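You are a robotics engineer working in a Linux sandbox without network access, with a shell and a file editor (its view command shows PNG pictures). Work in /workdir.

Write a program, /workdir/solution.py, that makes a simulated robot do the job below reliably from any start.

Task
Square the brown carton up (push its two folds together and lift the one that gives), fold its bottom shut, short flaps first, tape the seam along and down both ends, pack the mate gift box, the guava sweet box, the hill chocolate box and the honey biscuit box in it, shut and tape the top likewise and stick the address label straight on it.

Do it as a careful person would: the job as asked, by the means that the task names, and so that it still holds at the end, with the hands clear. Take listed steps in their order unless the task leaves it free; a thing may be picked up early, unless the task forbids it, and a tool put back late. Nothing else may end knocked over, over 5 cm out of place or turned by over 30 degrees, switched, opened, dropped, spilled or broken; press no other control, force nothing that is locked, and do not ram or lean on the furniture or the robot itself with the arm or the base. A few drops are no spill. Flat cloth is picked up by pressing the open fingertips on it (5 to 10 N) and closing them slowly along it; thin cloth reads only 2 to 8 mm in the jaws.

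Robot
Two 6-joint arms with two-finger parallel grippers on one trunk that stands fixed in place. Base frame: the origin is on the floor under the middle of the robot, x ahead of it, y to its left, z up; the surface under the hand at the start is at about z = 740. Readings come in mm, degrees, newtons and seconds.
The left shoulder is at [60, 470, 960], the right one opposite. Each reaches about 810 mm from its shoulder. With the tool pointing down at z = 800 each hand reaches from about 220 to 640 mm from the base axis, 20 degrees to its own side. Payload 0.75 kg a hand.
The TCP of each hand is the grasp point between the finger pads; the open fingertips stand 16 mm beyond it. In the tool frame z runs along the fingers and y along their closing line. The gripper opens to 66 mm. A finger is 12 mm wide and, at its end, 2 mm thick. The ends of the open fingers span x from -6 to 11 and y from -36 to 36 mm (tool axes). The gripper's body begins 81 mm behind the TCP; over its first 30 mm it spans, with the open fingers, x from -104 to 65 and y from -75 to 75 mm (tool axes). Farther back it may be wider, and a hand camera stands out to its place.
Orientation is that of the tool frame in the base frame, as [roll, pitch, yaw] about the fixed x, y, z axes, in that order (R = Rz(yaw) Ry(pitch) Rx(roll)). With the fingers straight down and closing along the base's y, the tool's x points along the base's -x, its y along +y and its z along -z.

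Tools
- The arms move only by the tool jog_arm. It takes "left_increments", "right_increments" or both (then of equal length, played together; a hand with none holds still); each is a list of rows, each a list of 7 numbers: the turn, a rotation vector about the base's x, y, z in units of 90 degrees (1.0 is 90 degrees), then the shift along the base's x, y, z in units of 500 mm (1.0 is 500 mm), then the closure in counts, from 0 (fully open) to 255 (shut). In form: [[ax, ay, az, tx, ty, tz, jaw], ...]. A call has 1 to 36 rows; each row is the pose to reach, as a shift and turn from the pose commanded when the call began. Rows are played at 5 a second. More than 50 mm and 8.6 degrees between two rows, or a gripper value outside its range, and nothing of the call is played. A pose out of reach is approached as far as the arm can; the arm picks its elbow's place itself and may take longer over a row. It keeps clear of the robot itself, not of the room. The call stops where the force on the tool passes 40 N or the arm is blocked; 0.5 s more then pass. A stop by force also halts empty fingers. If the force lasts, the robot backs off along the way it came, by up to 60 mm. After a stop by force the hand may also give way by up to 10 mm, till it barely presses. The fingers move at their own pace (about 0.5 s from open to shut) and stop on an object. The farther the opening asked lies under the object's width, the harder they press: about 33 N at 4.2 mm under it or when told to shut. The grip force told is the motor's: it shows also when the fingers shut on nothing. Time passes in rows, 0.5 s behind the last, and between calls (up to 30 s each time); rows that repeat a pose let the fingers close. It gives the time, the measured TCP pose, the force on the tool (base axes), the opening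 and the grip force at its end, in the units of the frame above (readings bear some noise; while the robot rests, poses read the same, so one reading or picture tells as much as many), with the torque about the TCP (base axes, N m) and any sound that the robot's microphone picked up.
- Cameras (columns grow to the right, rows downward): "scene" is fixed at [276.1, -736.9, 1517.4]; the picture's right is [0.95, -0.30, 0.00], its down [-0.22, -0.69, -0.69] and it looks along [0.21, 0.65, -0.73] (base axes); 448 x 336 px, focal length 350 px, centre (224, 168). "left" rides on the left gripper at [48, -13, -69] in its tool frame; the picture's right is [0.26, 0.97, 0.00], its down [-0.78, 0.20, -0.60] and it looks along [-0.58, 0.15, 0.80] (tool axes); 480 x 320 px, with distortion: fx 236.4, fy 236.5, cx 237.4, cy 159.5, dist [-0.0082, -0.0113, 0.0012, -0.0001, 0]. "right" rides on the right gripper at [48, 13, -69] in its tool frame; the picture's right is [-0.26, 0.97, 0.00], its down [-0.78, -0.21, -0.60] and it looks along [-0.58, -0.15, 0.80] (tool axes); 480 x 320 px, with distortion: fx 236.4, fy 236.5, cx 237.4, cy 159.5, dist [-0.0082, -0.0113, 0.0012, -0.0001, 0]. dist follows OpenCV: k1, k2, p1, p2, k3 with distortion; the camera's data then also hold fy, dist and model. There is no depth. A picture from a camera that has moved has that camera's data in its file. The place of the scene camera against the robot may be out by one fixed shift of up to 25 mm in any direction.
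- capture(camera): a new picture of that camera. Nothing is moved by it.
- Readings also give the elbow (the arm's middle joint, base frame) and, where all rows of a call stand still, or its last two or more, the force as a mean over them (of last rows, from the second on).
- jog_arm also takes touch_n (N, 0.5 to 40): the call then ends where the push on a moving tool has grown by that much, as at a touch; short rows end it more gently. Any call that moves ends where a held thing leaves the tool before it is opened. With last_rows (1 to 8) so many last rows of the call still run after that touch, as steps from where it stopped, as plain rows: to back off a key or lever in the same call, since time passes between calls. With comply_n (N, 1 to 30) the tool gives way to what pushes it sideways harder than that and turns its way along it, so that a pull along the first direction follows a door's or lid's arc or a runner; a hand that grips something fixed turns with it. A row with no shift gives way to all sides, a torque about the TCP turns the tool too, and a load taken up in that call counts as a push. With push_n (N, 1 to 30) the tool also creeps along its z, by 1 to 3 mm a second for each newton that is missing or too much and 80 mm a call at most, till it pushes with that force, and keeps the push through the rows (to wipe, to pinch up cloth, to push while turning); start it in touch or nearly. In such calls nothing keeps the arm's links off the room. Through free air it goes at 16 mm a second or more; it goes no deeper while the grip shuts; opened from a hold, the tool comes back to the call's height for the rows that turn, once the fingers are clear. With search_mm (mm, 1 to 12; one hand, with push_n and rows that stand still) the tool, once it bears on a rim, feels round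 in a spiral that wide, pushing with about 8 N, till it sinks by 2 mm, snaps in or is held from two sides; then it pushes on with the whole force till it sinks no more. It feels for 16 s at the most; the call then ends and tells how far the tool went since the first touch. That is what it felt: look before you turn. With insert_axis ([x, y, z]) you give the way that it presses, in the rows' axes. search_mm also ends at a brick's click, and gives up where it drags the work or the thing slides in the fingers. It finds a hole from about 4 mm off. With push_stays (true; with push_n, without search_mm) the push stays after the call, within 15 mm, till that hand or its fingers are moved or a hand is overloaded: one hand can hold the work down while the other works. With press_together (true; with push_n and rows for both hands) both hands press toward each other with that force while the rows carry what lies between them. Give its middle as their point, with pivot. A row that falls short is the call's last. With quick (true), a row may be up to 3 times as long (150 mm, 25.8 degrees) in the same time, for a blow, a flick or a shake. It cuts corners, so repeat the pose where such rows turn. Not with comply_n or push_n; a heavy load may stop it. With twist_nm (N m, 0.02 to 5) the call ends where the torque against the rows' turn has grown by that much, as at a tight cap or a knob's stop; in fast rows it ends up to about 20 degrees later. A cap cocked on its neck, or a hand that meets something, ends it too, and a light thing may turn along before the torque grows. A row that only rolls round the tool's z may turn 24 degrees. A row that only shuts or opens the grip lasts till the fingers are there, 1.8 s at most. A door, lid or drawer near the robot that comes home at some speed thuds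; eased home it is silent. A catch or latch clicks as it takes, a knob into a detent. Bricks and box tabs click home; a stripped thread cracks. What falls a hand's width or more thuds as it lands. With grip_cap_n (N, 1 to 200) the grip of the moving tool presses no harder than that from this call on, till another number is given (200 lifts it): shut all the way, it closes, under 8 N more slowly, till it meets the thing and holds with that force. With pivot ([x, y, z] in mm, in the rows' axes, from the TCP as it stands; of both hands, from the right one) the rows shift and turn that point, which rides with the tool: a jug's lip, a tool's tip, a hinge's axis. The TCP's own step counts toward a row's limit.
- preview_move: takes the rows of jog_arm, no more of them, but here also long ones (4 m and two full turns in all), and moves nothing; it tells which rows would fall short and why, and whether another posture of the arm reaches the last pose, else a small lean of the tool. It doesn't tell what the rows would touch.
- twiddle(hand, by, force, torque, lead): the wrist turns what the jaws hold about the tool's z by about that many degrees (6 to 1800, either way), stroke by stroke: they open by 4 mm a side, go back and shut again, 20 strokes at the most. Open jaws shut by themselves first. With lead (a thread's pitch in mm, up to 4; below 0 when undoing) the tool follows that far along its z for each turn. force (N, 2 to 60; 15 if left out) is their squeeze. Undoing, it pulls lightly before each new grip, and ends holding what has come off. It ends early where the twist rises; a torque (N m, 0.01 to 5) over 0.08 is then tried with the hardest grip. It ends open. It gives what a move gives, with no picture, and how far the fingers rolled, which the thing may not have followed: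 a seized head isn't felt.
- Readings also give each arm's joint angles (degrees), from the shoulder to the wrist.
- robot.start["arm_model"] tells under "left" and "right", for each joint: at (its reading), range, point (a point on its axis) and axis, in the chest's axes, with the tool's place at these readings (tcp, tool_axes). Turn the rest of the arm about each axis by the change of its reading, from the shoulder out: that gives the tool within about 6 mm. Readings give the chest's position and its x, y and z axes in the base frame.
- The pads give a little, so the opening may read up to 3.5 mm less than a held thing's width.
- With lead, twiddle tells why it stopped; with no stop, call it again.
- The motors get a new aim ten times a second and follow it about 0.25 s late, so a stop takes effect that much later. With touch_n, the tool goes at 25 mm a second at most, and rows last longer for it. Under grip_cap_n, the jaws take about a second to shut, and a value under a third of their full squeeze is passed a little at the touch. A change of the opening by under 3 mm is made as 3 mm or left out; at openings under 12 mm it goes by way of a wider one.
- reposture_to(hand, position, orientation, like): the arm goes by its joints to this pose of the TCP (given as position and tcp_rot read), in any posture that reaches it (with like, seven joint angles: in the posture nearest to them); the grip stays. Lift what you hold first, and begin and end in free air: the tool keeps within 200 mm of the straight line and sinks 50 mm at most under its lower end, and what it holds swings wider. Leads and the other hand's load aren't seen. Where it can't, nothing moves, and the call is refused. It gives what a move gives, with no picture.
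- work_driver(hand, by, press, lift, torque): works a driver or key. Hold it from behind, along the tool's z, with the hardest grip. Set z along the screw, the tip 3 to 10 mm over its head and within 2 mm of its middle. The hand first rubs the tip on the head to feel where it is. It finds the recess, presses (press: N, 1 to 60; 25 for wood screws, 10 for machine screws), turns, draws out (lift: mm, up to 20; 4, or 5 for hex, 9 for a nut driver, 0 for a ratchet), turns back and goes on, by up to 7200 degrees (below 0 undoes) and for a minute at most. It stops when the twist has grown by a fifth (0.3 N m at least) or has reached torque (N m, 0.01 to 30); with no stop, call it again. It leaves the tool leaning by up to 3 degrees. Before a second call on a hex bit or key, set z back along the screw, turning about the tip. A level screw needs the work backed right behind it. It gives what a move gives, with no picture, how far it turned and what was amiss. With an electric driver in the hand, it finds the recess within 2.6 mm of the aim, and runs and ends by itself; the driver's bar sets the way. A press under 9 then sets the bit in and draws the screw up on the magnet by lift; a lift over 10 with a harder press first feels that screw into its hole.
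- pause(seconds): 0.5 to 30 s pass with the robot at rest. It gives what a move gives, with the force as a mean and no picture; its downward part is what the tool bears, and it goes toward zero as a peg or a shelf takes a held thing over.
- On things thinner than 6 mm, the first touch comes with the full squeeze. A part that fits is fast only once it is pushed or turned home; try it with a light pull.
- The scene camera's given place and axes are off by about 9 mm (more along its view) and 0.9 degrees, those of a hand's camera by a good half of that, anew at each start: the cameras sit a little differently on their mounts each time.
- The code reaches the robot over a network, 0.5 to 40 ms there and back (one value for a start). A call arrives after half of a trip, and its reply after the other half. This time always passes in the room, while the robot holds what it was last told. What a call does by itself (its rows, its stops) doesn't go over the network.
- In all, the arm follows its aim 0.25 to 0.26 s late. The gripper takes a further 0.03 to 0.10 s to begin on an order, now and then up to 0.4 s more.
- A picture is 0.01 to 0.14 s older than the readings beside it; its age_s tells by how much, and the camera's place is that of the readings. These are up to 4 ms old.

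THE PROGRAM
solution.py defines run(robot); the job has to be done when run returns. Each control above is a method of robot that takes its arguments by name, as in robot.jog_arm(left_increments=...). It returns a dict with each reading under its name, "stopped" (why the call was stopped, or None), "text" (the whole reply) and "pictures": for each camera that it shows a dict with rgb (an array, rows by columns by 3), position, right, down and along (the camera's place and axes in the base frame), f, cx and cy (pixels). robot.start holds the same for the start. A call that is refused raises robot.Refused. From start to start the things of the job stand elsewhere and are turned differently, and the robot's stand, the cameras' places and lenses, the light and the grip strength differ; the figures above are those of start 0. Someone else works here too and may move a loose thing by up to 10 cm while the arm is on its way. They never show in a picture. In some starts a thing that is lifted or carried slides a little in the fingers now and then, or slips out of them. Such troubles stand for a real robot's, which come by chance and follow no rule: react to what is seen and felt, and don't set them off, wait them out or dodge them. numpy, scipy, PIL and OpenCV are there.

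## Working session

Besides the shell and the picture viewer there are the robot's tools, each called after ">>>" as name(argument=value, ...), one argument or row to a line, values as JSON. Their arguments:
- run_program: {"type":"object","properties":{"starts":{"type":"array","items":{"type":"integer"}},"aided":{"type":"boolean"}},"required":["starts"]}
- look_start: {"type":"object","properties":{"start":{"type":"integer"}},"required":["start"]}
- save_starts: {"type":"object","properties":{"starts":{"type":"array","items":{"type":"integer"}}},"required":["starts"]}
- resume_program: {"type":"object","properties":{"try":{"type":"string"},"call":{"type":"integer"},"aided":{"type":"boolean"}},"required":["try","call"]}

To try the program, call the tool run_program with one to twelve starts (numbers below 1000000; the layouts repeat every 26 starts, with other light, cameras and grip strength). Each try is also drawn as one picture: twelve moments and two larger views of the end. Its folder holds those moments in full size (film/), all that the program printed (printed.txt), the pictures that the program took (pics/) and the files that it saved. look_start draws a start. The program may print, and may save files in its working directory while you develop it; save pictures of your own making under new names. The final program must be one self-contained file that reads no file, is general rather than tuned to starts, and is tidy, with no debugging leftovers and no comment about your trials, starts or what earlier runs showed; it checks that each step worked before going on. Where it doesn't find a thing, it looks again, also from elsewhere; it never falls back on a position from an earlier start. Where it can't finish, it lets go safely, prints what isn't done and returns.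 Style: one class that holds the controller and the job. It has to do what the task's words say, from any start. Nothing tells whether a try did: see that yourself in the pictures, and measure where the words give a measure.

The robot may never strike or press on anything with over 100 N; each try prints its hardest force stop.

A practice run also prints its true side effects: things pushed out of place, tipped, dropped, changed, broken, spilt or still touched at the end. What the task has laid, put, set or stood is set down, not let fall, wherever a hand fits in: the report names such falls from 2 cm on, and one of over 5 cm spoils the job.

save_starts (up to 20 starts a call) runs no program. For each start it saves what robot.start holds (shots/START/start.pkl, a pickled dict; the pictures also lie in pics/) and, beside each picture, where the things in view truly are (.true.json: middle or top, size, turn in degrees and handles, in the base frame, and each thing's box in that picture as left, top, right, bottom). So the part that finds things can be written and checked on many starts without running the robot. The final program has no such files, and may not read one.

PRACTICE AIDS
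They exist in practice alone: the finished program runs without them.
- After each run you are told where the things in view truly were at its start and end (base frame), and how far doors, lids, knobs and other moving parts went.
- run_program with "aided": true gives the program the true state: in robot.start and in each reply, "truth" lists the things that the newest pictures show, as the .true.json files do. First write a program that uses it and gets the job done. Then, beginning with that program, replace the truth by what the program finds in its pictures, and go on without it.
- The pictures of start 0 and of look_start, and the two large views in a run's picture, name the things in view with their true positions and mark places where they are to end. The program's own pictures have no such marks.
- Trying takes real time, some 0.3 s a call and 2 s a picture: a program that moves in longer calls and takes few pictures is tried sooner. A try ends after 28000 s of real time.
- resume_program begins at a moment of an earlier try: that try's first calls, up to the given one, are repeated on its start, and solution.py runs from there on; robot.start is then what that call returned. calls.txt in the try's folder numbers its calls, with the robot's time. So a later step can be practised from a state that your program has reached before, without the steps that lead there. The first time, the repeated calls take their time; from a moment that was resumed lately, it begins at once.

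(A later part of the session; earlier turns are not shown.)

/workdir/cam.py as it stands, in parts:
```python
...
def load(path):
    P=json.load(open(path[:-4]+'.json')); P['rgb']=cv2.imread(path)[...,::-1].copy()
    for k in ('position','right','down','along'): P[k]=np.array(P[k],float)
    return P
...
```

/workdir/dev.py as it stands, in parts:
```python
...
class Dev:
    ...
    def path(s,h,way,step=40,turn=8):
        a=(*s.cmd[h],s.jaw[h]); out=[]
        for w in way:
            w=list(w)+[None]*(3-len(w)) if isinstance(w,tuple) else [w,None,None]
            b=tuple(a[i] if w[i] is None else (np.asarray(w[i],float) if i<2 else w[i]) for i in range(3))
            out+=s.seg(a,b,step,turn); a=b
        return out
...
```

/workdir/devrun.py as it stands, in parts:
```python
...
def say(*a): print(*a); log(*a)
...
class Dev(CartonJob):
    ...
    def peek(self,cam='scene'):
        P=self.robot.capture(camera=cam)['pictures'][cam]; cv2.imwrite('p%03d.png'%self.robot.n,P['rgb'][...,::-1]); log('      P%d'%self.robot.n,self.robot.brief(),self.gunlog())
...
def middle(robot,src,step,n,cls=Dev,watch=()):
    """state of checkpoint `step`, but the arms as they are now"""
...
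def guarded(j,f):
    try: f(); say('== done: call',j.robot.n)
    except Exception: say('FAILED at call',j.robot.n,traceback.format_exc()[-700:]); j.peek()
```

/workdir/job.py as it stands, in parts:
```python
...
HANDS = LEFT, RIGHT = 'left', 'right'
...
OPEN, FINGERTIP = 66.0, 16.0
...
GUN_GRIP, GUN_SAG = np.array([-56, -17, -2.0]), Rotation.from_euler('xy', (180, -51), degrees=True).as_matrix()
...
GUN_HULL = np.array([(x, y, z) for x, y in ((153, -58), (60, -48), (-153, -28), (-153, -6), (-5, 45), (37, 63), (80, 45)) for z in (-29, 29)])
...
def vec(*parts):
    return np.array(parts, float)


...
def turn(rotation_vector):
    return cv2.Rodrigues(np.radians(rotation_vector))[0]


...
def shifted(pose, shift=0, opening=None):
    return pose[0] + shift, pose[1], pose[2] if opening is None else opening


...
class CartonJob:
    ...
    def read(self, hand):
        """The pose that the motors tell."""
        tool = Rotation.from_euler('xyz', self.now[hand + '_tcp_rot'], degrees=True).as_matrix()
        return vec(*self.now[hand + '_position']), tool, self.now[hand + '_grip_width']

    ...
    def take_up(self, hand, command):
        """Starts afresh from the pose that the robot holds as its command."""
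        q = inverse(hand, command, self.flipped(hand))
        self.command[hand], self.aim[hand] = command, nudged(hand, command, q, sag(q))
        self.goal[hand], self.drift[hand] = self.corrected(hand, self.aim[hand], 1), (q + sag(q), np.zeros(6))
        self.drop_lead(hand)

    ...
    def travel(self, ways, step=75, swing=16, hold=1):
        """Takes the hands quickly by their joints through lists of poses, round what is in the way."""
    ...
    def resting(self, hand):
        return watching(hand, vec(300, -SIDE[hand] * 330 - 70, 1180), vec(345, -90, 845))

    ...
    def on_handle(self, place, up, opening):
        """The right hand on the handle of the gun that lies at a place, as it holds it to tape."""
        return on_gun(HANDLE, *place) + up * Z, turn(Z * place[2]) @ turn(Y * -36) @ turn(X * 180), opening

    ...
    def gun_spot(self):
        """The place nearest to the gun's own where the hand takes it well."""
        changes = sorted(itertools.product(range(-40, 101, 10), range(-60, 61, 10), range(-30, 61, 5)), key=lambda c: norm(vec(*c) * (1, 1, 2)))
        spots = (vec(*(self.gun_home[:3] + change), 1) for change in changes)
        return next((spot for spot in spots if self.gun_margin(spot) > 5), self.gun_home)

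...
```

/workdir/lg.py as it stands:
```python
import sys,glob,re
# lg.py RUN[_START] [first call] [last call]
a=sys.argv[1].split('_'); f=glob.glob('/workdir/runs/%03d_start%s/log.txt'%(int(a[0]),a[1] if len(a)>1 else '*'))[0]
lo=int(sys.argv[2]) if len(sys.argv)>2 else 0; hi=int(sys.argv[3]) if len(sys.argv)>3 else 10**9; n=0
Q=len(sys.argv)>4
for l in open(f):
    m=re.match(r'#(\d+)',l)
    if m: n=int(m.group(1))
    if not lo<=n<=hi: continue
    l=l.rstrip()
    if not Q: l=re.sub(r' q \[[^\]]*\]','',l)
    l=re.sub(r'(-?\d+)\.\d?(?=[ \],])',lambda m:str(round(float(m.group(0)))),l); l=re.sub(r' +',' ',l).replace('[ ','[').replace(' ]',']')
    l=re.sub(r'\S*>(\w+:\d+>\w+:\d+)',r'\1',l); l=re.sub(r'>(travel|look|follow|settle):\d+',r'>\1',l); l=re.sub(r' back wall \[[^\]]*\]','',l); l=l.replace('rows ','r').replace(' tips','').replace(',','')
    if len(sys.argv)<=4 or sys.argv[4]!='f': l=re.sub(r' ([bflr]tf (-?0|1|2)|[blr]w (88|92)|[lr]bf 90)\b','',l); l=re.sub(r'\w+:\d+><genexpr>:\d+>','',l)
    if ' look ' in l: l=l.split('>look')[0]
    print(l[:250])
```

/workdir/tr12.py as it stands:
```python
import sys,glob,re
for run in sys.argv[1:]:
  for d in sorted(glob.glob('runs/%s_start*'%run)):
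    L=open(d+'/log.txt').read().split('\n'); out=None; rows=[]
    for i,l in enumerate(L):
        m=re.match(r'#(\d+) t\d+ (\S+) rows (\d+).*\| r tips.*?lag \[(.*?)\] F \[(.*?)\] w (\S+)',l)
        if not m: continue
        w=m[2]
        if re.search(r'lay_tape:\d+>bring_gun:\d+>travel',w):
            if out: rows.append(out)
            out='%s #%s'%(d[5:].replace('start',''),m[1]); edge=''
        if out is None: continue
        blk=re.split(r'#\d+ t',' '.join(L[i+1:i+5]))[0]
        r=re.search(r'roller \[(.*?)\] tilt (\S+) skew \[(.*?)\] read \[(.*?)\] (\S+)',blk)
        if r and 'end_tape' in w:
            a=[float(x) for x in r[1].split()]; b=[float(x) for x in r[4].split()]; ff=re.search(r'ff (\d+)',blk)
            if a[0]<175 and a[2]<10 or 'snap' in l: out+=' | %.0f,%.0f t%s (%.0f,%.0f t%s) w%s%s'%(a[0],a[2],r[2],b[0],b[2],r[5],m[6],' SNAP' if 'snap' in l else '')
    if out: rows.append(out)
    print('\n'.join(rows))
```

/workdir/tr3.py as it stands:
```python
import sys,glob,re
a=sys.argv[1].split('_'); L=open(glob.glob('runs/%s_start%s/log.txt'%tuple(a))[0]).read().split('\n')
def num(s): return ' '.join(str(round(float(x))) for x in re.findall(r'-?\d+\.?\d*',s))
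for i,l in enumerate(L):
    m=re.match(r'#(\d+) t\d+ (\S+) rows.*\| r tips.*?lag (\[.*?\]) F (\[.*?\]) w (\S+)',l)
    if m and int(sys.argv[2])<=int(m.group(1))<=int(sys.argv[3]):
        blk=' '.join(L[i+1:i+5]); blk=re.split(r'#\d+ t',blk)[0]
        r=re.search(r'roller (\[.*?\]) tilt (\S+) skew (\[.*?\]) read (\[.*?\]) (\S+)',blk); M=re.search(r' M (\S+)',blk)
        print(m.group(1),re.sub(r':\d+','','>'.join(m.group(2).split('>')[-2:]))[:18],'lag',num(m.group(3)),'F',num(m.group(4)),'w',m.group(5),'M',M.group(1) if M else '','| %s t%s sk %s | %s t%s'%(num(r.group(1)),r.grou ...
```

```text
truly, at the start (base frame, mm): brown carton middle [370.0, -215.0, 742.0], turned -90.0 degrees; mate gift box middle [280.0, -25.0, 760.0], turned 0.0 degrees; brown carton inside top [325.0, -215.0, 828.0], turned -90.0 degrees; guava sweet box middle [278.0, 112.0, 757.0], turned -129.0 degrees; hill chocolate box middle [422.0, 80.0, 753.0], turned 162.0 degrees; honey biscuit box middle [446.0, 164.0, 760.0], turned 9.0 degrees; address label middle [540.0, 30.0, 815.0], turned -90.0 degrees; brown carton left wall middle [370.0, -180.0, 749.0], turned to 2.0 degrees (shut 90.0, open 0.0); brown carton left bottom flap middle [280.0, -180.0, 749.0], turned to 0.0 degrees (shut 90.0, open 0.0); brown carton front bottom flap middle [276.0, -215.0, 742.0], turned to 0.0 degrees (shut 90.0, open 0.0); brown carton left top flap middle [460.0, -180.0, 749.0], turned to 0.0 degrees (shut 90.0, open 0.0); brown carton front top flap middle [464.0, -215.0, 742.0], turned to 0.0 degrees (shut 90.0, open 0.0); brown carton back wall middle [370.0, -385.0, 752.0], turned to 178.0 degrees (shut 90.0, open 0.0); brown carton back bottom flap middle [276.0, -385.0, 752.0], turned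 to 0.0 degrees (shut 90.0, open 0.0); brown carton back top flap middle [464.0, -385.0, 752.0], turned to 0.0 degrees (shut 90.0, open 0.0); label feeder middle [566.0, 30.0, 777.0], turned -90.0 degrees
truly, at the end (base frame, mm): brown carton middle [410.0, -16.0, 792.0], turned -20.0 degrees; address label middle [397.0, -57.0, 845.0], turned -111.0 degrees; brown carton back top flap middle [371.0, -140.0, 843.0], turned to 90.2 degrees (shut 90.0, open 0.0); brown carton back wall middle [356.0, -181.0, 792.0], turned to 92.2 degrees (shut 90.0, open 0.0); brown carton right top flap middle [457.0, -127.0, 839.0], turned to 90.0 degrees (shut 90.0, open 0.0); brown carton front top flap middle [395.0, -56.0, 843.0], turned to 90.2 degrees (shut 90.0, open 0.0); brown carton left top flap middle [310.0, -70.0, 839.0], turned to 90.0 degrees (shut 90.0, open 0.0); brown carton left wall middle [269.0, -56.0, 792.0], turned to 87.8 degrees (shut 90.0, open 0.0); brown carton right wall middle [498.0, -140.0, 792.0], turned to 87.8 degrees (shut 90.0, open 0.0)
truly, parts that move: brown carton left wall turns from 90 (shut) to 0 (open) degrees: 2 at the start, 2 to 135 on the way, 87.8 at the end; brown carton left bottom flap turns from 90 (shut) to 0 (open) degrees: 0 at the start, -0.3 to 96.3 on the way, 89.7 at the end; brown carton front bottom flap turns from 90 (shut) to 0 (open) degrees: 0 at the start, -5.8 to 90.3 on the way, 90 at the end; brown carton left top flap turns from 90 (shut) to 0 (open) degrees: 0 at the start, -0.2 to 101.6 on the way, 90 at the end; brown carton front top flap turns from 90 (shut) to 0 (open) degrees: 0 at the start, -0.5 to 90.2 on the way, 90.2 at the end; brown carton back wall turns from 90 (shut) to 0 (open) degrees: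 178 at the start, 45 to 178 on the way, 92.2 at the end; brown carton back bottom flap turns from 90 (shut) to 0 (open) degrees: 0 at the start, -4.4 to 90.3 on the way, 90 at the end; brown carton back top flap turns from 90 (shut) to 0 (open) degrees: 0 at the start, -2.5 to 90.3 on the way, 90.2 at the end
== step 0 find the things: call 0, sim 0, wall 0
== step 1 make room: call 15, sim 11, wall 40
== step 2 square the carton up: call 42, sim 52, wall 121
== step 3 stand it up: call 65, sim 86, wall 253
== step 4 fold the short bottom flaps: call 76, sim 107, wall 305
== step 5 fold the long bottom flaps: call 89, sim 122, wall 345
== step 6 tape the bottom: call 100, sim 149, wall 409
== step 7 turn it over: call 145, sim 244, wall 727
== step 8 pack the boxes: call 177, sim 285, wall 892
== step 9 fold the short top flaps: call 230, sim 361, wall 1122
== step 10 fold the long top flaps: call 243, sim 377, wall 1196
== step 11 tape the top: call 254, sim 404, wall 1322
== step 12 stick the label on: call 303, sim 501, wall 1748
== end: call 329, sim 540, wall 1911 {'jog_arm': 1806, 'capture': 60, 'reposture_to': 16}

start 70: the program ran to its end; ended at 545 s after 335 calls; force stops 0; side effects: none; picture: runs/106_start70/film.png
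truly, at the start (base frame, mm): brown carton middle [370.0, -165.0, 742.0], turned -90.0 degrees; mate gift box middle [280.0, 25.0, 760.0], turned 0.0 degrees; brown carton inside top [325.0, -165.0, 828.0], turned -90.0 degrees; guava sweet box middle [318.0, 157.0, 757.0], turned 76.0 degrees; hill chocolate box middle [415.0, 25.0, 753.0], turned 0.0 degrees; honey biscuit box middle [438.0, 138.0, 760.0], turned -57.0 degrees; address label middle [540.0, 80.0, 815.0], turned -90.0 degrees; brown carton back top flap middle [464.0, -335.0, 752.0], turned to 0.0 degrees (shut 90.0, open 0.0); brown carton back wall middle [370.0, -335.0, 752.0], turned to 178.0 degrees (shut 90.0, open 0.0); brown carton front top flap middle [464.0, -165.0, 742.0], turned to 0.0 degrees (shut 90.0, open 0.0); brown carton left top flap middle [460.0, -130.0, 749.0], turned to 0.0 degrees (shut 90.0, open 0.0); brown carton left wall middle [370.0, -130.0, 749.0], turned to 2.0 degrees (shut 90.0, open 0.0); brown carton back bottom flap middle [276.0, -335.0, 752.0], turned to 0.0 degrees (shut 90.0, open 0.0); brown carton front bottom flap middle [276.0, -165.0, 742.0], turned to 0.0 degrees (shut 90.0, open 0.0); brown carton left bottom flap middle [280.0, -130.0, 749.0], turned to 0.0 degrees (shut 90.0, open 0.0); leaflet middle [749.0, -300.0, 873.0], turned -90.0 degrees
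truly, at the end (base frame, mm): brown carton middle [437.0, -10.0, 792.0], turned -24.0 degrees; address label middle [422.0, -50.0, 845.0], turned -112.0 degrees; brown carton back top flap middle [390.0, -132.0, 843.0], turned to 90.2 degrees (shut 90.0, open 0.0); brown carton back wall middle [373.0, -172.0, 792.0], turned to 92.2 degrees (shut 90.0, open 0.0); brown carton left top flap middle [334.0, -58.0, 839.0], turned to 90.0 degrees (shut 90.0, open 0.0); brown carton front top flap middle [420.0, -50.0, 843.0], turned to 90.2 degrees (shut 90.0, open 0.0); brown carton right top flap middle [476.0, -124.0, 839.0], turned to 90.0 degrees (shut 90.0, open 0.0); brown carton left wall middle [293.0, -42.0, 792.0], turned to 87.8 degrees (shut 90.0, open 0.0); brown carton right wall middle [516.0, -140.0, 792.0], turned to 87.8 degrees (shut 90.0, open 0.0); label feeder middle [566.0, 80.0, 777.0], turned -90.0 degrees; red tape gun middle [402.0, -610.0, 769.0], turned 7.0 degrees
truly, parts that move: brown carton back top flap turns from 90 (shut) to 0 (open) degrees: 0 at the start, -1.2 to 90.3 on the way, 90.2 at the end; brown carton back wall turns from 90 (shut) to 0 (open) degrees: 178 at the start, 45 to 178 on the way, 92.2 at the end; brown carton front top flap turns from 90 (shut) to 0 (open) degrees: 0 at the start, -1.9 to 90.3 on the way, 90.2 at the end; brown carton left top flap turns from 90 (shut) to 0 (open) degrees: 0 at the start, 0 to 101 on the way, 90 at the end; brown carton left wall turns from 90 (shut) to 0 (open) degrees: 2 at the start, 2 to 135 on the way, 87.8 at the end; brown carton back bottom flap turns from 90 (shut) to 0 (open) degrees: 0 at the start, -3.9 to 90.3 on the way, 90 at the end; brown carton front bottom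 flap turns from 90 (shut) to 0 (open) degrees: 0 at the start, -3.3 to 90.3 on the way, 90 at the end; brown carton left bottom flap turns from 90 (shut) to 0 (open) degrees: 0 at the start, -1.2 to 103.7 on the way, 89.7 at the end
== step 0 find the things: call 0, sim 0, wall 0
== step 1 make room: call 15, sim 10, wall 37
== step 2 square the carton up: call 44, sim 48, wall 110
== step 3 stand it up: call 75, sim 93, wall 269
== step 4 fold the short bottom flaps: call 86, sim 114, wall 314
== step 5 fold the long bottom flaps: call 99, sim 130, wall 356
== step 6 tape the bottom: call 109, sim 156, wall 421
== step 7 turn it over: call 156, sim 253, wall 778
== step 8 pack the boxes: call 188, sim 293, wall 931
== step 9 fold the short top flaps: call 241, sim 371, wall 1166
== step 10 fold the long top flaps: call 254, sim 388, wall 1243
== step 11 tape the top: call 264, sim 413, wall 1363
== step 12 stick the label on: call 309, sim 506, wall 1773
== end: call 335, sim 545, wall 1938 {'jog_arm': 1828, 'capture': 64, 'reposture_to': 15}
```

```bash
cd /workdir; cp job.py job_106.py; cp -r src src_106; grep -n "stopped\|STOP\|blocked\|held thing" runs/106_start{27,53}/log.txt | sed 's/| [lr] tips.*\[.stop/ stop/' | cut -c1-260; python3 tr9.py 106 | cut -c1-200; python3 tr12.py 106 | cut -c1-170
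```

```text
runs/106_start27/log.txt:77:#50 t63 square_up:1211>place_flat:1125>drag_flat:1106 rows 8  stopped in row 4 (right hand): the force on the tool passed its limit at 40 N (the readings are from after the stop); the commanded pose is now the me']
runs/106_start53/log.txt:81:#52 t64 square_up:1211>place_flat:1125>drag_flat:1106 rows 8  stopped in row 4 (right hand): the force on the tool passed its limit at 43 N (the readings are from after the stop); the commanded pose is now the me']
runs/106_start53/log.txt:386:#185 t288 ambda>:1863>tape:1689>put_gun:1538>bring_gun:1531>travel:532 rows 42  stopped in row 35 (right hand): the held thing left the tool; the commanded pose is now the measured one']
runs/106_start53/log.txt:659:#317 t487 <lambda>:1862>fold_long_flaps:1395 rows 22  stopped in row 11 (right hand): the force on the tool passed its limit at 40 N (the readings are from after the stop); the commanded pose is now the m']
runs/106_start53/log.txt:761:#360 t577 ambda>:1863>tape:1689>put_gun:1538>bring_gun:1531>travel:532 rows 41 | r tips [ 366.1 -577.7  952.4] lag [-0.  0. -0.] F [0.1 0.  1.5] w 0.0 q [-36 -20 139  41  40  40] | l tips [ 324.9  189.3 1118.6] lag [-0.   0.   0.1]
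106_27 #152 -11/-7 (aim 5) 1/5 -0/5 1/8 -1/8 (aim 18) (aim 4) |2/36@88[90 90]
106_27 #307 -11/-8 (aim 2) -4/-1 -3/-1 -3/4 0/4 (aim -1) |5/10@91[90 90]
106_45 #164 6/-4 (aim -5) 5/-2 7/-1 6/-2 6/-2 (aim -5) |8/-3@88[90 90]
106_45 #327 1/-7 (aim -10) -6/-13 -3/-11 -3/-9 -3/-10 (aim -1) |9/-1@93[90 90]
106_53 #158 1/2 (aim -0) 11/11 9/7 9/8 11/10 (aim -4) |12/17@84[88 88]
106_53 #336 -6/-7 (aim -3) -1/-3 -3/-6 1/-1 2/-0 (aim -6) |-0/-1@94[90 90]
106_54 #151 -8/-10 (aim 2) 5/2 2/2 2/4 2/4 (aim -9) (aim 1) |-3/-1@95[90 90]
106_54 #310 -11/-9 (aim 2) -2/0 -4/0 0/4 -4/2 (aim -1) |5/8@89[90 90]
106_57 #103 0/-12 (aim -2) 1/-10 3/-9 4/-6 4/-6 (aim -10) (aim 1) |2/-6@93[90 90]
106_57 #259 2/-12 (aim -7) -0/-15 -2/-15 -1/-13 -1/-14 (aim -3) |5/-4@97[90 90]
106_61 #170 -18/-4 (aim 9) 4/17 1/15 1/15 4/16 (aim -10) (aim 3) |-1/10@98[90 90]
106_61 #335 -14/-1 (aim 8) 3/15 2/16 2/16 3/16 (aim -5) |1/14@97[90 90]
106_62 #179 6/-3 (aim -7) 4/-6 5/-4 3/-5 4/-3 (aim -4) |2/-4@90[90 90]
106_62 #330 2/-7 (aim -8) 1/-9 -1/-9 2/-8 -1/-9 (aim 0) |6/-0@93[90 90]
106_65 #100 -4/-9 (aim -6) -1/-7 -2/-7 0/-5 0/-4 (aim -2) |3/-1@100[90 90]
106_65 #250 -0/-8 (aim -6) -1/-8 -1/-7 -1/-7 1/-6 (aim 3) |-1/3@103[90 90]
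106_66 #129 -4/-8 (aim -6) -3/-8 -4/-9 -5/-9 -2/-6 (aim -4) |-1/-4@102[90 90]
106_66 #280 -7/-12 (aim -4) -5/-9 -4/-10 -6/-8 -4/-8 (aim -0) |0/0@102[90 90]
106_67 #132 -12/-3 (aim 6) 3/12 2/10 -2/10 0/12 (aim -3) |-0/9@99[90 90]
106_67 #286 -7/-3 (aim -1) -4/2 -2/3 -2/3 -4/3 (aim -3) |3/7@100[90 90]
106_69 #110 9/-3 (aim -6) 11/0 10/1 8/0 9/1 (aim -6) |-2/-6@98[90 90]
106_69 #264 8/-5 (aim -11) 3/-9 3/-9 4/-8 4/-8 (aim -7) (aim 5) |-1/-9@90[90 90]
106_70 #118 -8/-5 (aim 1) 3/4 5/6 2/6 2/6 (aim -5) |-0/2@85[90 90]
106_70 #274 -7/-7 (aim -1) 3/1 2/-1 -1/-1 1/0 (aim -4) |-1/0@97[90 90]
106_27 #152 | 137,-75 t33 (120,-46 t24) w25.0 | 166,-62 t64 (144,-46 t56) w24.4 SNAP
106_27 #307 | 135,-52 t30 (124,-34 t24) w23.6 | 164,-44 t63 (143,-33 t56) w24.0 SNAP
106_45 #164 | 134,-70 t28 (129,-48 t24) w22.4 | 164,-67 t60 (150,-47 t56) w22.5 | 170,-64 t71 (152,-46 t66) w22.5 | 168,-52 t70 (152,-34 t66) w22.5 SNAP
106_45 #327 | 135,-54 t28 (127,-38 t25) w22.3 SNAP | 164,-50 t61 (146,-36 t57) w22.7 | 167,-48 t72 (147,-37 t67) w22.7 SNAP
106_53 #158 | 137,-60 t29 (125,-45 t24) w22.9 | 156,-52 t61 (142,-45 t56) w22.6 SNAP
106_53 #336 | 135,-45 t29 (124,-32 t24) w22.9 | 156,-37 t61 (143,-31 t56) w22.9 SNAP
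106_54 #151 | 136,-67 t30 (121,-46 t24) w23.4 | 166,-57 t63 (144,-47 t56) w23.1 SNAP
106_54 #310 | 135,-55 t30 (125,-34 t24) w23.4 SNAP | 162,-48 t63 (143,-35 t56) w23.1 SNAP
106_57 #103 | 134,-57 t26 (117,-49 t24) w21.9 | 155,-52 t58 (138,-47 t56) w21.9 SNAP
106_57 #259 | 135,-44 t26 (118,-35 t24) w22.1 | 152,-40 t59 (132,-34 t56) w22.1 SNAP
106_61 #170 | 134,-56 t27 (127,-48 t24) w22.0 | 156,-50 t60 (146,-47 t56) w22.3 SNAP
106_61 #335 | 136,-45 t27 (128,-38 t25) w22.0 | 153,-38 t60 (144,-36 t57) w22.3 SNAP
106_62 #179 | 131,-59 t27 (137,-50 t24) w21.8 | 159,-57 t60 (158,-49 t57) w21.8 | 160,-55 t70 (159,-49 t67) w21.8 SNAP
106_62 #330 | 136,-52 t31 (134,-36 t25) w22.6 | 160,-44 t63 (149,-34 t57) w22.6 SNAP
106_65 #100 | 136,-56 t27 (131,-49 t24) w21.8 | 155,-50 t59 (146,-47 t56) w22.1 SNAP
106_65 #250 | 134,-41 t26 (130,-35 t24) w21.8 | 157,-37 t60 (146,-34 t56) w22.1 SNAP
106_66 #129 | 137,-56 t26 (128,-48 t24) w22.1 | 156,-53 t59 (144,-47 t56) w22.2 SNAP
106_66 #280 | 135,-42 t26 (126,-33 t24) w22.1 | 153,-39 t59 (141,-33 t56) w22.2 SNAP
106_67 #132 | 137,-58 t27 (124,-49 t24) w22.2 | 154,-52 t60 (138,-47 t56) w22.3 SNAP
106_67 #286 | 136,-46 t27 (123,-35 t24) w22.1 | 153,-39 t60 (138,-34 t56) w22.2 SNAP
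106_69 #110 | 135,-55 t30 (128,-45 t24) w22.8 | 162,-47 t61 (151,-44 t56) w22.8 SNAP
106_69 #264 | 136,-43 t30 (132,-31 t24) w22.8 | 152,-39 t62 (142,-30 t56) w22.4 SNAP
106_70 #118 | 131,-61 t27 (141,-51 t24) w22.1 | 157,-59 t60 (159,-49 t57) w22.1 SNAP
106_70 #274 | 135,-41 t27 (137,-36 t25) w22.1 | 153,-38 t61 (149,-36 t57) w22.3 SNAP
```

View /workdir/runs/106_start53/film.png

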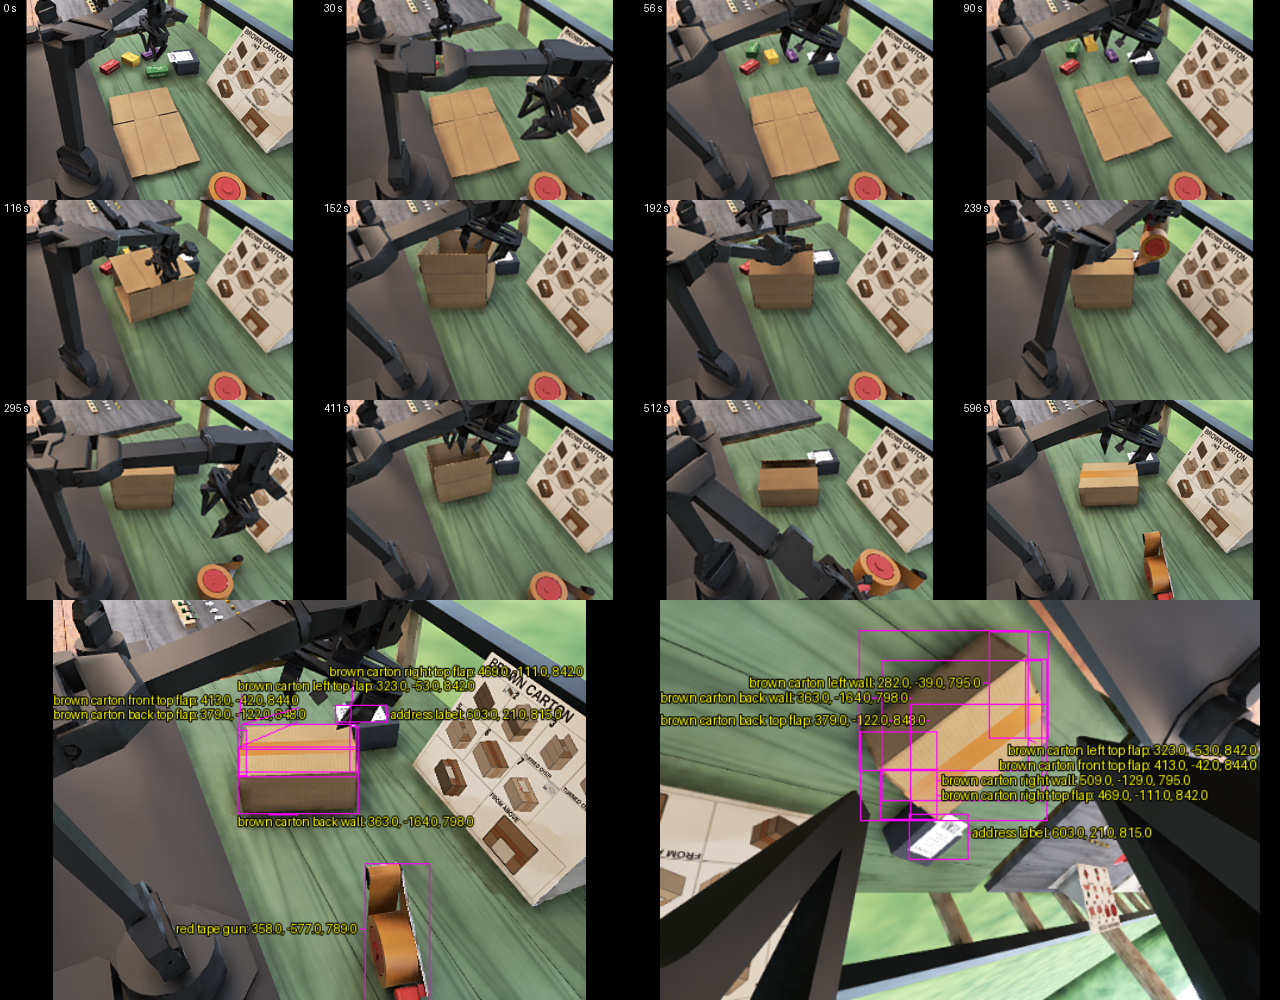

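```bash
cd /workdir; grep -H "held thing" runs/10[1-6]_start*/log.txt | sed -E 's/runs\/([0-9]+)_start([0-9]+)\/log.txt:(#[0-9]+) t([0-9]+) (\S+) rows ([0-9]+) \| ([lr]) tips (\[[^]]*\]).*stopped in row ([0-9]+).*/\1_\2 \3 t\4 \5 row \9 of \6 \7 \8/' | sed -E 's/:[0-9]+//g; s/.?.?.?.?.?.?da>>//' | cut -c1-140; sed -n '/^#18[345] /,+1p;/^#3\(59\|6[01]\) /,+1p' runs/106_start53/log.txt | sed -E 's/\| l tips.*q \[[^]]*\]//' | cut -c1-270
```

```text
101_36 #198 t3tape>put_gun>bring_gun>travel row 26 of 40 r [ 357.4 -446.2 1013.7]
101_46 #31 t37 make_room><genexpr>>park row 4 of 4 l [419.2 361.1 747.1]
102_30 #71 t88 _flat>make_room><genexpr>>park>travel row 5 of 8 l [466.9 182.3 880.2]
102_38 #211 t338 pack><genexpr>>pack_box>travel row 5 of 12 l [478.1 186.  904.6]
102_39 #205 t321 pack><genexpr>>pack_box>travel row 4 of 12 l [469.2 198.6 896.5]
102_48 #44 t52 make_room><genexpr>>park>travel row 5 of 10 l [389.5  86.5 851.5]
104_35 #59 t72 _flat>make_room><genexpr>>park>travel row 5 of 5 l [418.9 151.  820.4]
104_35 #316 t506tape>put_gun row 5 of 8 r [ 377.8 -581.8  783.1]
106_45 #31 t33 make_room><genexpr>>park>travel row 4 of 4 l [300.1 156.3 821.1]
106_45 #51 t55 make_room><genexpr>>park>travel row 5 of 9 l [479.1  59.4 817.3]
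106_45 #241 t357 pack><genexpr>>pack_box>travel row 5 of 16 l [251.3 197.9 939.6]
106_53 #185 t2tape>put_gun>bring_gun>travel row 35 of 42 r [ 364.7 -588.3  934.8]
106_53 #360 t5tape>put_gun>bring_gun>travel row 32 of 41 r [ 366.1 -577.7  952.4]
106_61 #273 t404 pack><genexpr>>pack_box>travel row 3 of 14 l [274.9 305.4 848. ]
106_62 #21 t23 make_room><genexpr>>park>travel row 4 of 9 l [437.4 129.8 847.5]
#183 t280 <lambda>:1863>tape:1688>tape_seen:1676>travel:532 rows 5  
      T front [397.0, -10.0, 876.0] 159.0 90 back wall [334.0, -172.0, 876.0]   bbf 88 bw 90 fbf 88 ftf -0 lbf 90 rbf 90 rtf -0 rw 90 roller [192.  -84.9  57.2] tilt 63 skew [2.1 1. ] read [178.2 -86.3  63.4] 58
#184 look left <lambda>:1863>tape:1688>tape_seen:1677>look:564 front [397.0, -10.0, 876.0] 159.0 90 back wall [334.0, -172.0, 876.0]   bbf 88 bw 90 fbf 88 ftf -0 lbf 90 rbf 90 rtf -0 rw 90
   fit <lambda>:1863>tape:1688>tape_seen:1678 [369.  -90.1  66.9] -> [374.7 -98.3  68.4] sd [3.  1.5 0.4] agree 0.70
#185 t288 ambda>:1863>tape:1689>put_gun:1538>bring_gun:1531>travel:532 rows 42 | r tips [ 364.7 -588.3  934.8] lag [-0.  0. -0.] F [0.7 0.4 1.6] w 0.0 q [-37 -17 140  43  38  54]  ['stopped in row 35 (right hand): the held thing left the tool; the commanded pose is now 
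      T front [397.0, -10.0, 876.0] 159.0 90 back wall [334.0, -172.0, 876.0]   bbf 88 bw 90 fbf 88 ftf -0 lbf 90 rbf 90 rtf -0 rw 90 roller [-304.7 -369.2 -125.1] tilt -13 skew [26.  50.7] read [-289.1 -318.9  -36.8] 38
#359 look left <lambda>:1863>tape:1688>tape_seen:1677>look:564 front [428.0, -3.0, 792.0] -22.0 88 back wall [363.0, -164.0, 798.0]   btf 90 bw 90 fbf 88 ftf 90 lbf 90 ltf 90 lw 90 rtf 90
   fit <lambda>:1863>tape:1688>tape_seen:1678 [393.6 -87.5  68.1] -> [396.4 -89.1  69.6] sd [0.5 0.5 0.4] agree 0.86
#360 t577 ambda>:1863>tape:1689>put_gun:1538>bring_gun:1531>travel:532 rows 41 | r tips [ 366.1 -577.7  952.4] lag [-0.  0. -0.] F [0.1 0.  1.5] w 0.0 q [-36 -20 139  41  40  40]  ['heard: thud', 'stopped in row 32 (right hand): the held thing left the tool; the command
      T front [428.0, -3.0, 792.0] -22.0 88 back wall [363.0, -164.0, 798.0]   btf 90 bw 90 ftf 90 ltf 90 lw 90 rtf 90 roller [-192.7 -343.7    9.3] tilt -89 skew [31.9 45.8] read [-232.6 -305.2   51.6] 57
#361 t578 <lambda>:1863>tape:1689>put_gun:1538>bring_gun:1528 rows 2 | r tips [ 366.5 -578.3 1001.2] lag [-0.5  0.6  1.1] F [-0.2 -0.3 -4.1] w 65.7 q [-36 -24 132  34  49  50] 
      T front [428.0, -3.0, 792.0] -22.0 88 btf 90 ftf 90 ltf 90 lw 90 rtf 90 
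```

```bash
cd /workdir; python3 lg.py 106_53 47 54 | cut -c1-230; python3 tf.py 106_53 309 326 top | cut -c1-200
```

```text
#47 look right overview:1034
 fit see_boxes:799>seek_box:785 [273 161 740 28 0 0] -> [273 161 740 28 0 0] sd [20 20 2 10 0 0] agree 0.00
 fit see_boxes:799>seek_box:785 [330 300 740 60 0 0] -> [330 300 740 60 0 0] sd [20 20 2 10 0 0] agree 0.00
 fit see_boxes:799>seek_box:785 [405 195 740 90 0 0] -> [404 199 740 90 0 0] sd [1 1 2 2 0 0] agree 1.00
 fit see_boxes:799>seek_box:785 [510 165 740 90 0 0] -> [506 171 740 89 0 0] sd [1 1 2 1 0 0] agree 0.82
 fit see_flat:1060>find_card:1047 [346 -73 -99 0] -> [348 -67 -98 -2] sd [1 1 0 3] agree 0.98
#48 t60 drag_flat:1102>travel r8 | l [342 -107 811] lag [-1 -4 1] F [-6 11 0] w 0 | r [310 -314 805] lag [2 5 7] F [1 0 3] w 0.0
 T front [329 -183 742] -99 0 bbf 0 bw 178 lbf 0 lw 2 rw 2 mate [333 303 760] -120 0 guava [274 159 757] 28 0 hill [508 170 753] 90 0 honey [403 197 760] -90 0
#49 t61 place_flat:1125>drag_flat:1103 r4 | l [343 -108 754] lag [-2 -4 3] F [-1 5 3] w 0 | r [311 -312 757] lag [1 3 0] F [-3 -3 24] w 0.0
 T front [329 -183 743] -99 1 bbf 0 bw 178 lbf 0 lw 2 rw 2 mate [333 303 760] -120 0 guava [274 159 757] 28 0 hill [508 170 753] 90 0 honey [403 197 760] -90 0
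#50 t62 drag_flat:1104>feel_down:473 r2 | l [344 -109 753] lag [-3 -3 0] F [1 0 4] w 0 | r [311 -312 757] lag [1 3 -4] F [-8 -7 39] w 0.0
 T front [329 -183 742] -99 0 bbf 0 bw 178 lbf 0 lw 2 rw 2 mate [333 303 760] -120 0 guava [274 159 757] 28 0 hill [508 170 753] 90 0 honey [403 197 760] -90 0
#51 t63 drag_flat:1104>feel_down:473 r2 | l [344 -109 752] lag [-3 -3 -3] F [-2 6 7] w 0.0
 T front [329 -182 742] -99 0 bbf 0 bw 178 lbf 0 lw 2 rw 2 mate [333 303 760] -120 0 guava [274 159 757] 28 0 hill [508 170 753] 90 0 honey [403 197 760] -90 0
#52 t64 place_flat:1125>drag_flat:1106 r8 | l [346 -107 757] lag [0 0 0] F [-5 11 3] w 0 | r [319 -307 758] lag [0 0 0] F [4 3 -1] w 0 ['stopped in row 4 (right hand): the force on the tool passed its limit at 43 N (the readings a
 T front [337 -176 744] -99 1 bbf 0 bw 178 fbf 0 lbf 0 lw 2 rw 2 mate [333 303 760] -120 0 guava [274 159 757] 28 0 hill [508 170 753] 90 0 honey [403 197 760] -90 0
#53 t65 place_flat:1125>drag_flat:1107 r3 | l [344 -107 806] lag [2 0 11] F [0 -1 -4] w 0 | r [313 -310 816] lag [6 4 2] F [-1 0 -5] w 0.0
 T front [337 -177 742] -99 0 bbf 0 bw 178 fbf 0 lbf 0 lw 2 rw 2 mate [333 303 760] -120 0 guava [274 159 757] 28 0 hill [508 170 753] 90 0 honey [403 197 760] -90 0
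#54 t67 overview:1033>travel r8 | l [326 187 1104] lag [1 2 14] F [5 -5 2] w 66 | r [321 -342 1108] lag [7 7 4] F [0 0 -4] w 66.0
 T front [337 -177 742] -99 0 bbf 0 bw 178 fbf 0 lw 2 rw 2 mate [333 303 760] -120 0 guava [274 159 757] 28 0 hill [508 170 753] 90 0 honey [403 197 760] -90 0
309 wipe_short_flaps     l   52   -7  842 (  7  -5  -3) r  -41    2  851 (-18 -13 -12) | C 4 -4 y69 btf 30 bw 90 ftf 0 ltf 102 rtf 95 
310 trap_short_flaps     l   73  -12  838 (  4  -0  -7) r  -12    1  840 ( 17  -1 -19) | C 4 -4 y69 btf 25 bw 90 ftf 0 ltf 101 rtf 101 
311 settle               r   -1    5  828 (  6  -5  -7) | C 4 -4 y69 btf 36 bw 90 ftf 0 ltf 101 rtf 107 
312 trap_short_flaps     l   99   72  960 (  1  -1   1) | C 4 -4 y69 btf 36 bw 90 ftf 0 ltf 90 rtf 107 
313 trap_short_flaps     l   95    8  914 (  3   0 -20) | C 4 -4 y69 btf 39 bw 90 ftf 49 ltf 92 rtf 107 
314 trap_short_flaps     l   90    1  913 (  7  -4 -32) | C 4 -4 y69 btf 39 bw 90 ftf 49 ltf 92 rtf 107 
315 trap_short_flaps     r   10  -72  942 (-19   0  20) | C 4 -3 y69 btf 20 bw 90 ftf 58 ltf 88 rtf 88 
316 fold_long_flaps      l   98    8  953 (  0   1   2) r    3  -11  886 (-12   1   9) | C 5 26 y79 btf 62 bw 90 ftf 46 ltf 88 rtf 88 
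317 fold_long_flaps      r   10   36  856 (  0   0  -0) | C 3 28 y79 btf 90 bw 90 ftf 46 ltf 90 rtf 90 STOP
318 overview             l  166  233 1117 (  3  -2   0) r  -38 -251 1110 (  2   1   2) | C 2 29 y79 btf 47 bw 90 ftf 46 ltf 87 rtf 87 
     seen [401. -63.6 78.8 0.4 88. 88. 43.7 54.6] 0.92
321 push_back            l   32  161  864 ( -2   2   1) r  -26 -107  865 (  0  -1  -0) | C 2 29 y79 btf 47 bw 90 ftf 46 ltf 87 rtf 87 
322 push_back            l   28  132  824 ( -4   3   1) r  -19  -78  826 ( -1  -1  -1) | C 2 29 y79 btf 47 bw 90 ftf 46 ltf 87 rtf 87 
323 push_back            l    0   99  824 (  5 -12   1) r    4  -93  823 ( -1   2   4) | C -1 5 y68 btf 46 bw 90 ftf 46 ltf 87 rtf 87 
324 push_back            l    5  137  885 ( -3   2  -1) r    5 -138  884 ( -3  -0   1) | C -0 3 y68 btf 46 bw 90 ftf 46 ltf 87 rtf 87 
325 overview             l  171  229 1118 ( -2   2   0) r  -36 -249 1110 (  0  -1   1) | C -0 3 y68 btf 46 bw 90 ftf 46 ltf 87 rtf 87 
     seen [393.6 -87.5 67.6 0.4 88. 88. 45.8 51.9] 0.82
```

```bash
cd /workdir; ls runs/106_start53/pics | wc -l; ls runs/106_start53/pics | grep -E "^0*(15[5-9]|18[0-6])_" | grep png | tr '\n' ' '; ls runs/106_start53/p[0-9]*.png | wc -l; python3 tr3.py 106_53 150 215 | grep -v "roll_along>roll lag.*[0-9] $" | cut -c1-140; grep -h " ff " runs/106_start53/log.txt | tail -1
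```

```text
142
1
151 take_gun>lift_gun lag -2 -4 -2 F 1 1 2 w 56.1 M   
152 lift_gun>settle lag 0 0 0 F 0 -1 3 w 56.1 M   
153 take_gun>lift_gun lag 1 2 0 F -3 1 4 w 56.1 M   
154 take_gun>lift_gun lag -1 2 0 F -2 2 3 w 22.0 M   
155 take_gun>lift_gun lag 2 -1 6 F 0 0 -9 w 21.7 M   
156 take_gun>lift_gun lag 2 -1 5 F 1 0 -8 w 21.7 M   
158 bring_gun>travel lag -2 -5 8 F -10 -6 -10 w 21.7 M  | -167 1 36 t74 sk 0 1 | -165 2 37 t75 
162 start_tape>roll lag -3 -4 6 F -13 -5 -10 w 21.7 M 0.01 | -162 11 -16 t90 sk -1 0 | -160 11 -16 t91 
163 start_tape>roll lag -3 0 6 F 2 1 0 w 21.7 M 0.10 | -161 9 -52 t94 sk 0 0 | -158 7 -51 t95 
164 start_tape>roll lag -20 18 8 F 16 3 -1 w 22.6 M -0.99 | -137 9 -62 t92 sk 1 0 | -118 8 -55 t98 
165 start_tape>roll lag -19 16 7 F -6 -8 -10 w 22.9 M -1.01 | -138 11 -34 t92 sk 1 0 | -116 10 -27 t98 rip
166 roll_on_top>roll lag -28 16 5 F 16 4 -1 w 22.9 M -1.34 | -125 -2 6 t57 sk 1 1 | -105 -3 0 t63 rip
167 roll_on_top>roll lag -4 -4 -11 F 4 4 9 w 22.0 M -0.28 | -77 11 15 t63 sk 0 0 | -70 18 14 t65 rip
172 roll_along>roll lag -6 -4 -4 F 2 -8 0 w 22.9 M -0.69 | 84 12 16 t25 sk 0 1 | 97 17 -2 t33 rip rip rip rip
174 roll_along>roll lag -6 -4 -3 F 2 -8 1 w 22.9 M -0.79 | 100 12 16 t23 sk 0 1 | 113 15 -2 t31 rip
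179 end_tape>roll lag 20 -7 5 F -6 3 0 w 22.9 M 0.95 | 137 11 -60 t29 sk 0 1 | 125 15 -45 t24 rip
180 >roll lag -1 -4 10 F -1 1 -8 w 22.6 M 0.16 | 156 12 -52 t61 sk 1 1 | 142 10 -45 t56 snap
181 end_tape>roll lag 0 -6 6 F -1 6 -1 w 22.6 M 0.28 | 194 -85 57 t63 sk 1 1 | 180 -87 64 t58 
185 bring_gun>travel lag 0 0 0 F 1 0 2 w 0.0 M  | -305 -369 -125 t-13 sk 26 51 | -289 -319 -37 t38 stop
186 put_gun>bring_gun lag 0 -1 2 F 1 1 -4 w 66.0 M   
187 overview>travel lag 0 1 1 F -5 -1 -5 w 66.0 M   
190 repose>travel lag 0 -4 -1 F -6 1 -3 w 66.0 M   
192 repose>travel lag 2 -1 -1 F 1 -1 3 w 66.0 M   
194 take_gun>lift_gun lag 2 -1 -2 F 1 0 2 w 56.1 M   
195 lift_gun>settle lag 0 2 2 F -3 4 3 w 56.1 M   
196 lift_gun>settle lag -1 0 0 F 3 -4 -4 w 56.1 M   
197 take_gun>lift_gun lag 0 0 -1 F -3 3 3 w 56.1 M   
198 take_gun>lift_gun lag -1 1 0 F -3 3 3 w 22.0 M   
199 take_gun>lift_gun lag 2 -2 4 F 0 1 -9 w 21.7 M   
200 take_gun>lift_gun lag 2 -1 3 F 1 -1 -8 w 21.7 M   
202 bring_gun>travel lag 4 -3 4 F -1 2 -1 w 21.7 M  | -358 -484 -98 t20 sk -17 54 | -361 -492 -86 t17 
203 tape>put_gun lag 4 0 0 F 1 -1 0 w 21.7 M  | -360 -485 -150 t20 sk -17 54 | -362 -493 -137 t17 
204 tape>put_gun lag 2 0 -4 F -6 4 10 w 21.7 M  | -371 -486 -160 t-0 sk 0 57 | -366 -497 -206 t16 
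205 tape>put_gun lag 1 1 -4 F 1 -1 -1 w 55.8 M   
206 tape>put_gun lag 2 -1 1 F -1 1 -4 w 55.8 M   
207 overview>travel lag -1 0 0 F 0 0 -4 w 65.7 M   
210 >travel lag -2 -3 2 F -11 -1 -2 w 65.7 M   
212 >travel lag 0 -2 0 F 7 2 3 w 65.7 M   
213 turn_over>travel lag 1 2 3 F 5 1 -4 w 65.7 M   
214 turn_over>carry lag 1 1 0 F -3 -3 2 w 65.7 M   
215 turn_over>carry lag 0 7 5 F -5 -8 2 w 65.7 M   
      M 0.26 w 22.6 ff 28
```

```bash
cd /workdir; grep -n "seek_gun" runs/106_start53/log.txt | cut -c1-200 | head -5; cat > solution.py <<'E'
import sys; sys.path.insert(0,"/workdir")
from devrun import *
def run(robot):
    j=middle(robot,106,6,184)
    j.gun_home=j.gun.copy(); j.load[RIGHT]=(GUN_HULL-GUN_GRIP)@GUN_SAG; j.obstacles.pop('gun',None)
    for h in HANDS: j.command[h]=shifted(j.command[h],0,0 if h==RIGHT else OPEN); j.take_up(h,j.command[h])
    def f():
        j.peek('right')
        spot=j.gun_spot(); say('home',j.gun_home,'spot',spot)
        close_by = vec(290, -450, 1060), turn(Z * -50) @ turn(Y * 70) @ turn(X * 90) @ GUN_SAG, 0
        say(j.travel({RIGHT:[close_by,j.on_handle(spot,130,0)],LEFT:[j.resting(LEFT)]},step=36,swing=9),j.now['stopped'],j.read(RIGHT)[2])
        j.peek('right')
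    guarded(j,f)
E
```

```text
24:   fit survey:734>study:761>seek_gun:831 [ 402.5 -630.7  -12. ] -> [ 390.4 -625.8   -8.9] sd [0.7 0.5 0.3] agree 0.86
279:   fit _gun:1505>see_gun:1441>search:851><lambda>:1441>seek_gun:831 [ 398.5 -630.7  -12. ] -> [ 391.1 -626.5   -9.3] sd [1.4 0.8 0.5] agree 0.88
297:   fit mbda>:1863>tape:1687>take_gun:1505>see_gun:1440>seek_gun:831 [ 389. -639.    0.] -> [ 387.4 -639.4    0.5] sd [0.5 0.3 0.2] agree 0.82
402:   fit _gun:1505>see_gun:1441>search:851><lambda>:1441>seek_gun:831 [ 393.6 -607.5   48. ] -> [ 390.  -617.8   45.6] sd [1.1 1.1 0.6] agree 0.85
406:   fit :1538>bring_gun:1530>take_gun:1505>see_gun:1440>seek_gun:831 [ 401.7 -617.1   42. ] -> [ 389.7 -622.7   44.4] sd [0.4 0.4 0.2] agree 0.87
```

>>> resume_program(
  try="106_start53",
  call=184,
  aided=true,
)

```text
start 53: the program ran to its end; ended at 289 s after 4 calls; force stops 1, the hardest at 43 N; side effects: parcel gun is still touched; picture: runs/107_start53/film.png
truly, at the start (base frame, mm): brown carton middle [329.0, -183.0, 742.0], turned -99.0 degrees; mate gift box middle [477.0, 21.0, 760.0], turned -14.0 degrees; brown carton inside top [284.0, -176.0, 828.0], turned -99.0 degrees; guava sweet box middle [274.0, 159.0, 757.0], turned 28.0 degrees; hill chocolate box middle [513.0, 188.0, 753.0], turned 13.0 degrees; honey biscuit box middle [391.0, 173.0, 760.0], turned -62.0 degrees; address label middle [603.0, 21.0, 815.0], turned -103.0 degrees; brown carton left wall middle [334.0, -148.0, 749.0], turned to 2.0 degrees (shut 90.0, open 0.0); brown carton left top flap middle [423.0, -162.0, 749.0], turned to 0.0 degrees (shut 90.0, open 0.0); brown carton front top flap middle [421.0, -197.0, 742.0], turned to 0.0 degrees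 (shut 90.0, open 0.0); brown carton left bottom flap middle [245.0, -134.0, 749.0], turned to 0.0 degrees (shut 90.0, open 0.0); brown carton front bottom flap middle [236.0, -169.0, 742.0], turned to 0.0 degrees (shut 90.0, open 0.0); brown carton back wall middle [303.0, -351.0, 752.0], turned to 178.0 degrees (shut 90.0, open 0.0); brown carton back top flap middle [396.0, -365.0, 752.0], turned to 0.0 degrees (shut 90.0, open 0.0); brown carton back bottom flap middle [210.0, -336.0, 752.0], turned to 0.0 degrees (shut 90.0, open 0.0); brown carton right wall middle [297.0, -386.0, 745.0], turned to 2.0 degrees (shut 90.0, open 0.0)
truly, at the end (base frame, mm): brown carton middle [397.0, -10.0, 876.0], turned 159.0 degrees; mate gift box middle [333.0, 303.0, 760.0], turned -120.0 degrees; brown carton inside top [365.0, -91.0, 921.0], turned 159.0 degrees; guava sweet box middle [274.0, 159.0, 757.0], turned 28.0 degrees; hill chocolate box middle [508.0, 170.0, 753.0], turned 90.0 degrees; honey biscuit box middle [404.0, 213.0, 760.0], turned -89.0 degrees; address label middle [603.0, 21.0, 815.0], turned -103.0 degrees; red tape gun middle [391.0, -628.0, 870.0], turned 4.0 degrees; brown carton front bottom flap middle [381.0, -50.0, 929.0], turned to 87.6 degrees (shut 90.0, open 0.0); brown carton right bottom flap middle [293.0, -62.0, 924.0], turned to 89.6 degrees (shut 90.0, open 0.0); brown carton right wall middle [252.0, -47.0, 876.0], turned to 90.3 degrees (shut 90.0, open 0.0); brown carton back bottom flap middle [350.0, -132.0, 929.0], turned to 87.7 degrees (shut 90.0, open 0.0); brown carton left bottom flap middle [439.0, -120.0, 924.0], turned to 89.6 degrees (shut 90.0, open 0.0); brown carton front top flap middle [397.0, -10.0, 783.0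], turned to -0.0 degrees (shut 90.0, open 0.0); brown carton right top flap middle [252.0, -47.0, 787.0], turned to -0.0 degrees (shut 90.0, open 0.0); brown carton left wall middle [479.0, -136.0, 876.0], turned to 90.3 degrees (shut 90.0, open 0.0)
truly, parts that move: brown carton left wall turns from 90 (shut) to 0 (open) degrees: 2 at the start, 2 to 135 on the way, 90.3 at the end; brown carton left top flap turns from 90 (shut) to 0 (open) degrees: 0 at the start, 0 to 0 on the way, 0 at the end; brown carton front top flap turns from 90 (shut) to 0 (open) degrees: 0 at the start, -2.5 to 1.7 on the way, -0 at the end; brown carton left bottom flap turns from 90 (shut) to 0 (open) degrees: 0 at the start, 0 to 104.4 on the way, 89.6 at the end; brown carton front bottom flap turns from 90 (shut) to 0 (open) degrees: 0 at the start, 0 to 87.6 on the way, 87.6 at the end; brown carton back wall turns from 90 (shut) to 0 (open) degrees: 178 at the start, 45 to 178 on the way, 89.7 at the end; brown carton back top flap turns from 90 (shut) to 0 (open) degrees: 0 at the start, -1.1 to 8.9 on the way, 2.9 at the end; brown carton back bottom flap turns from 90 (shut) to 0 (open) degrees: 0 at the start, -3.2 to 87.7 on the way, 87.7 at the end
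home [ 390.4 -625.8   -8.9    1. ] spot [ 390.4 -635.8    1.1    1. ]
None None 21.7
== done: call 188
```

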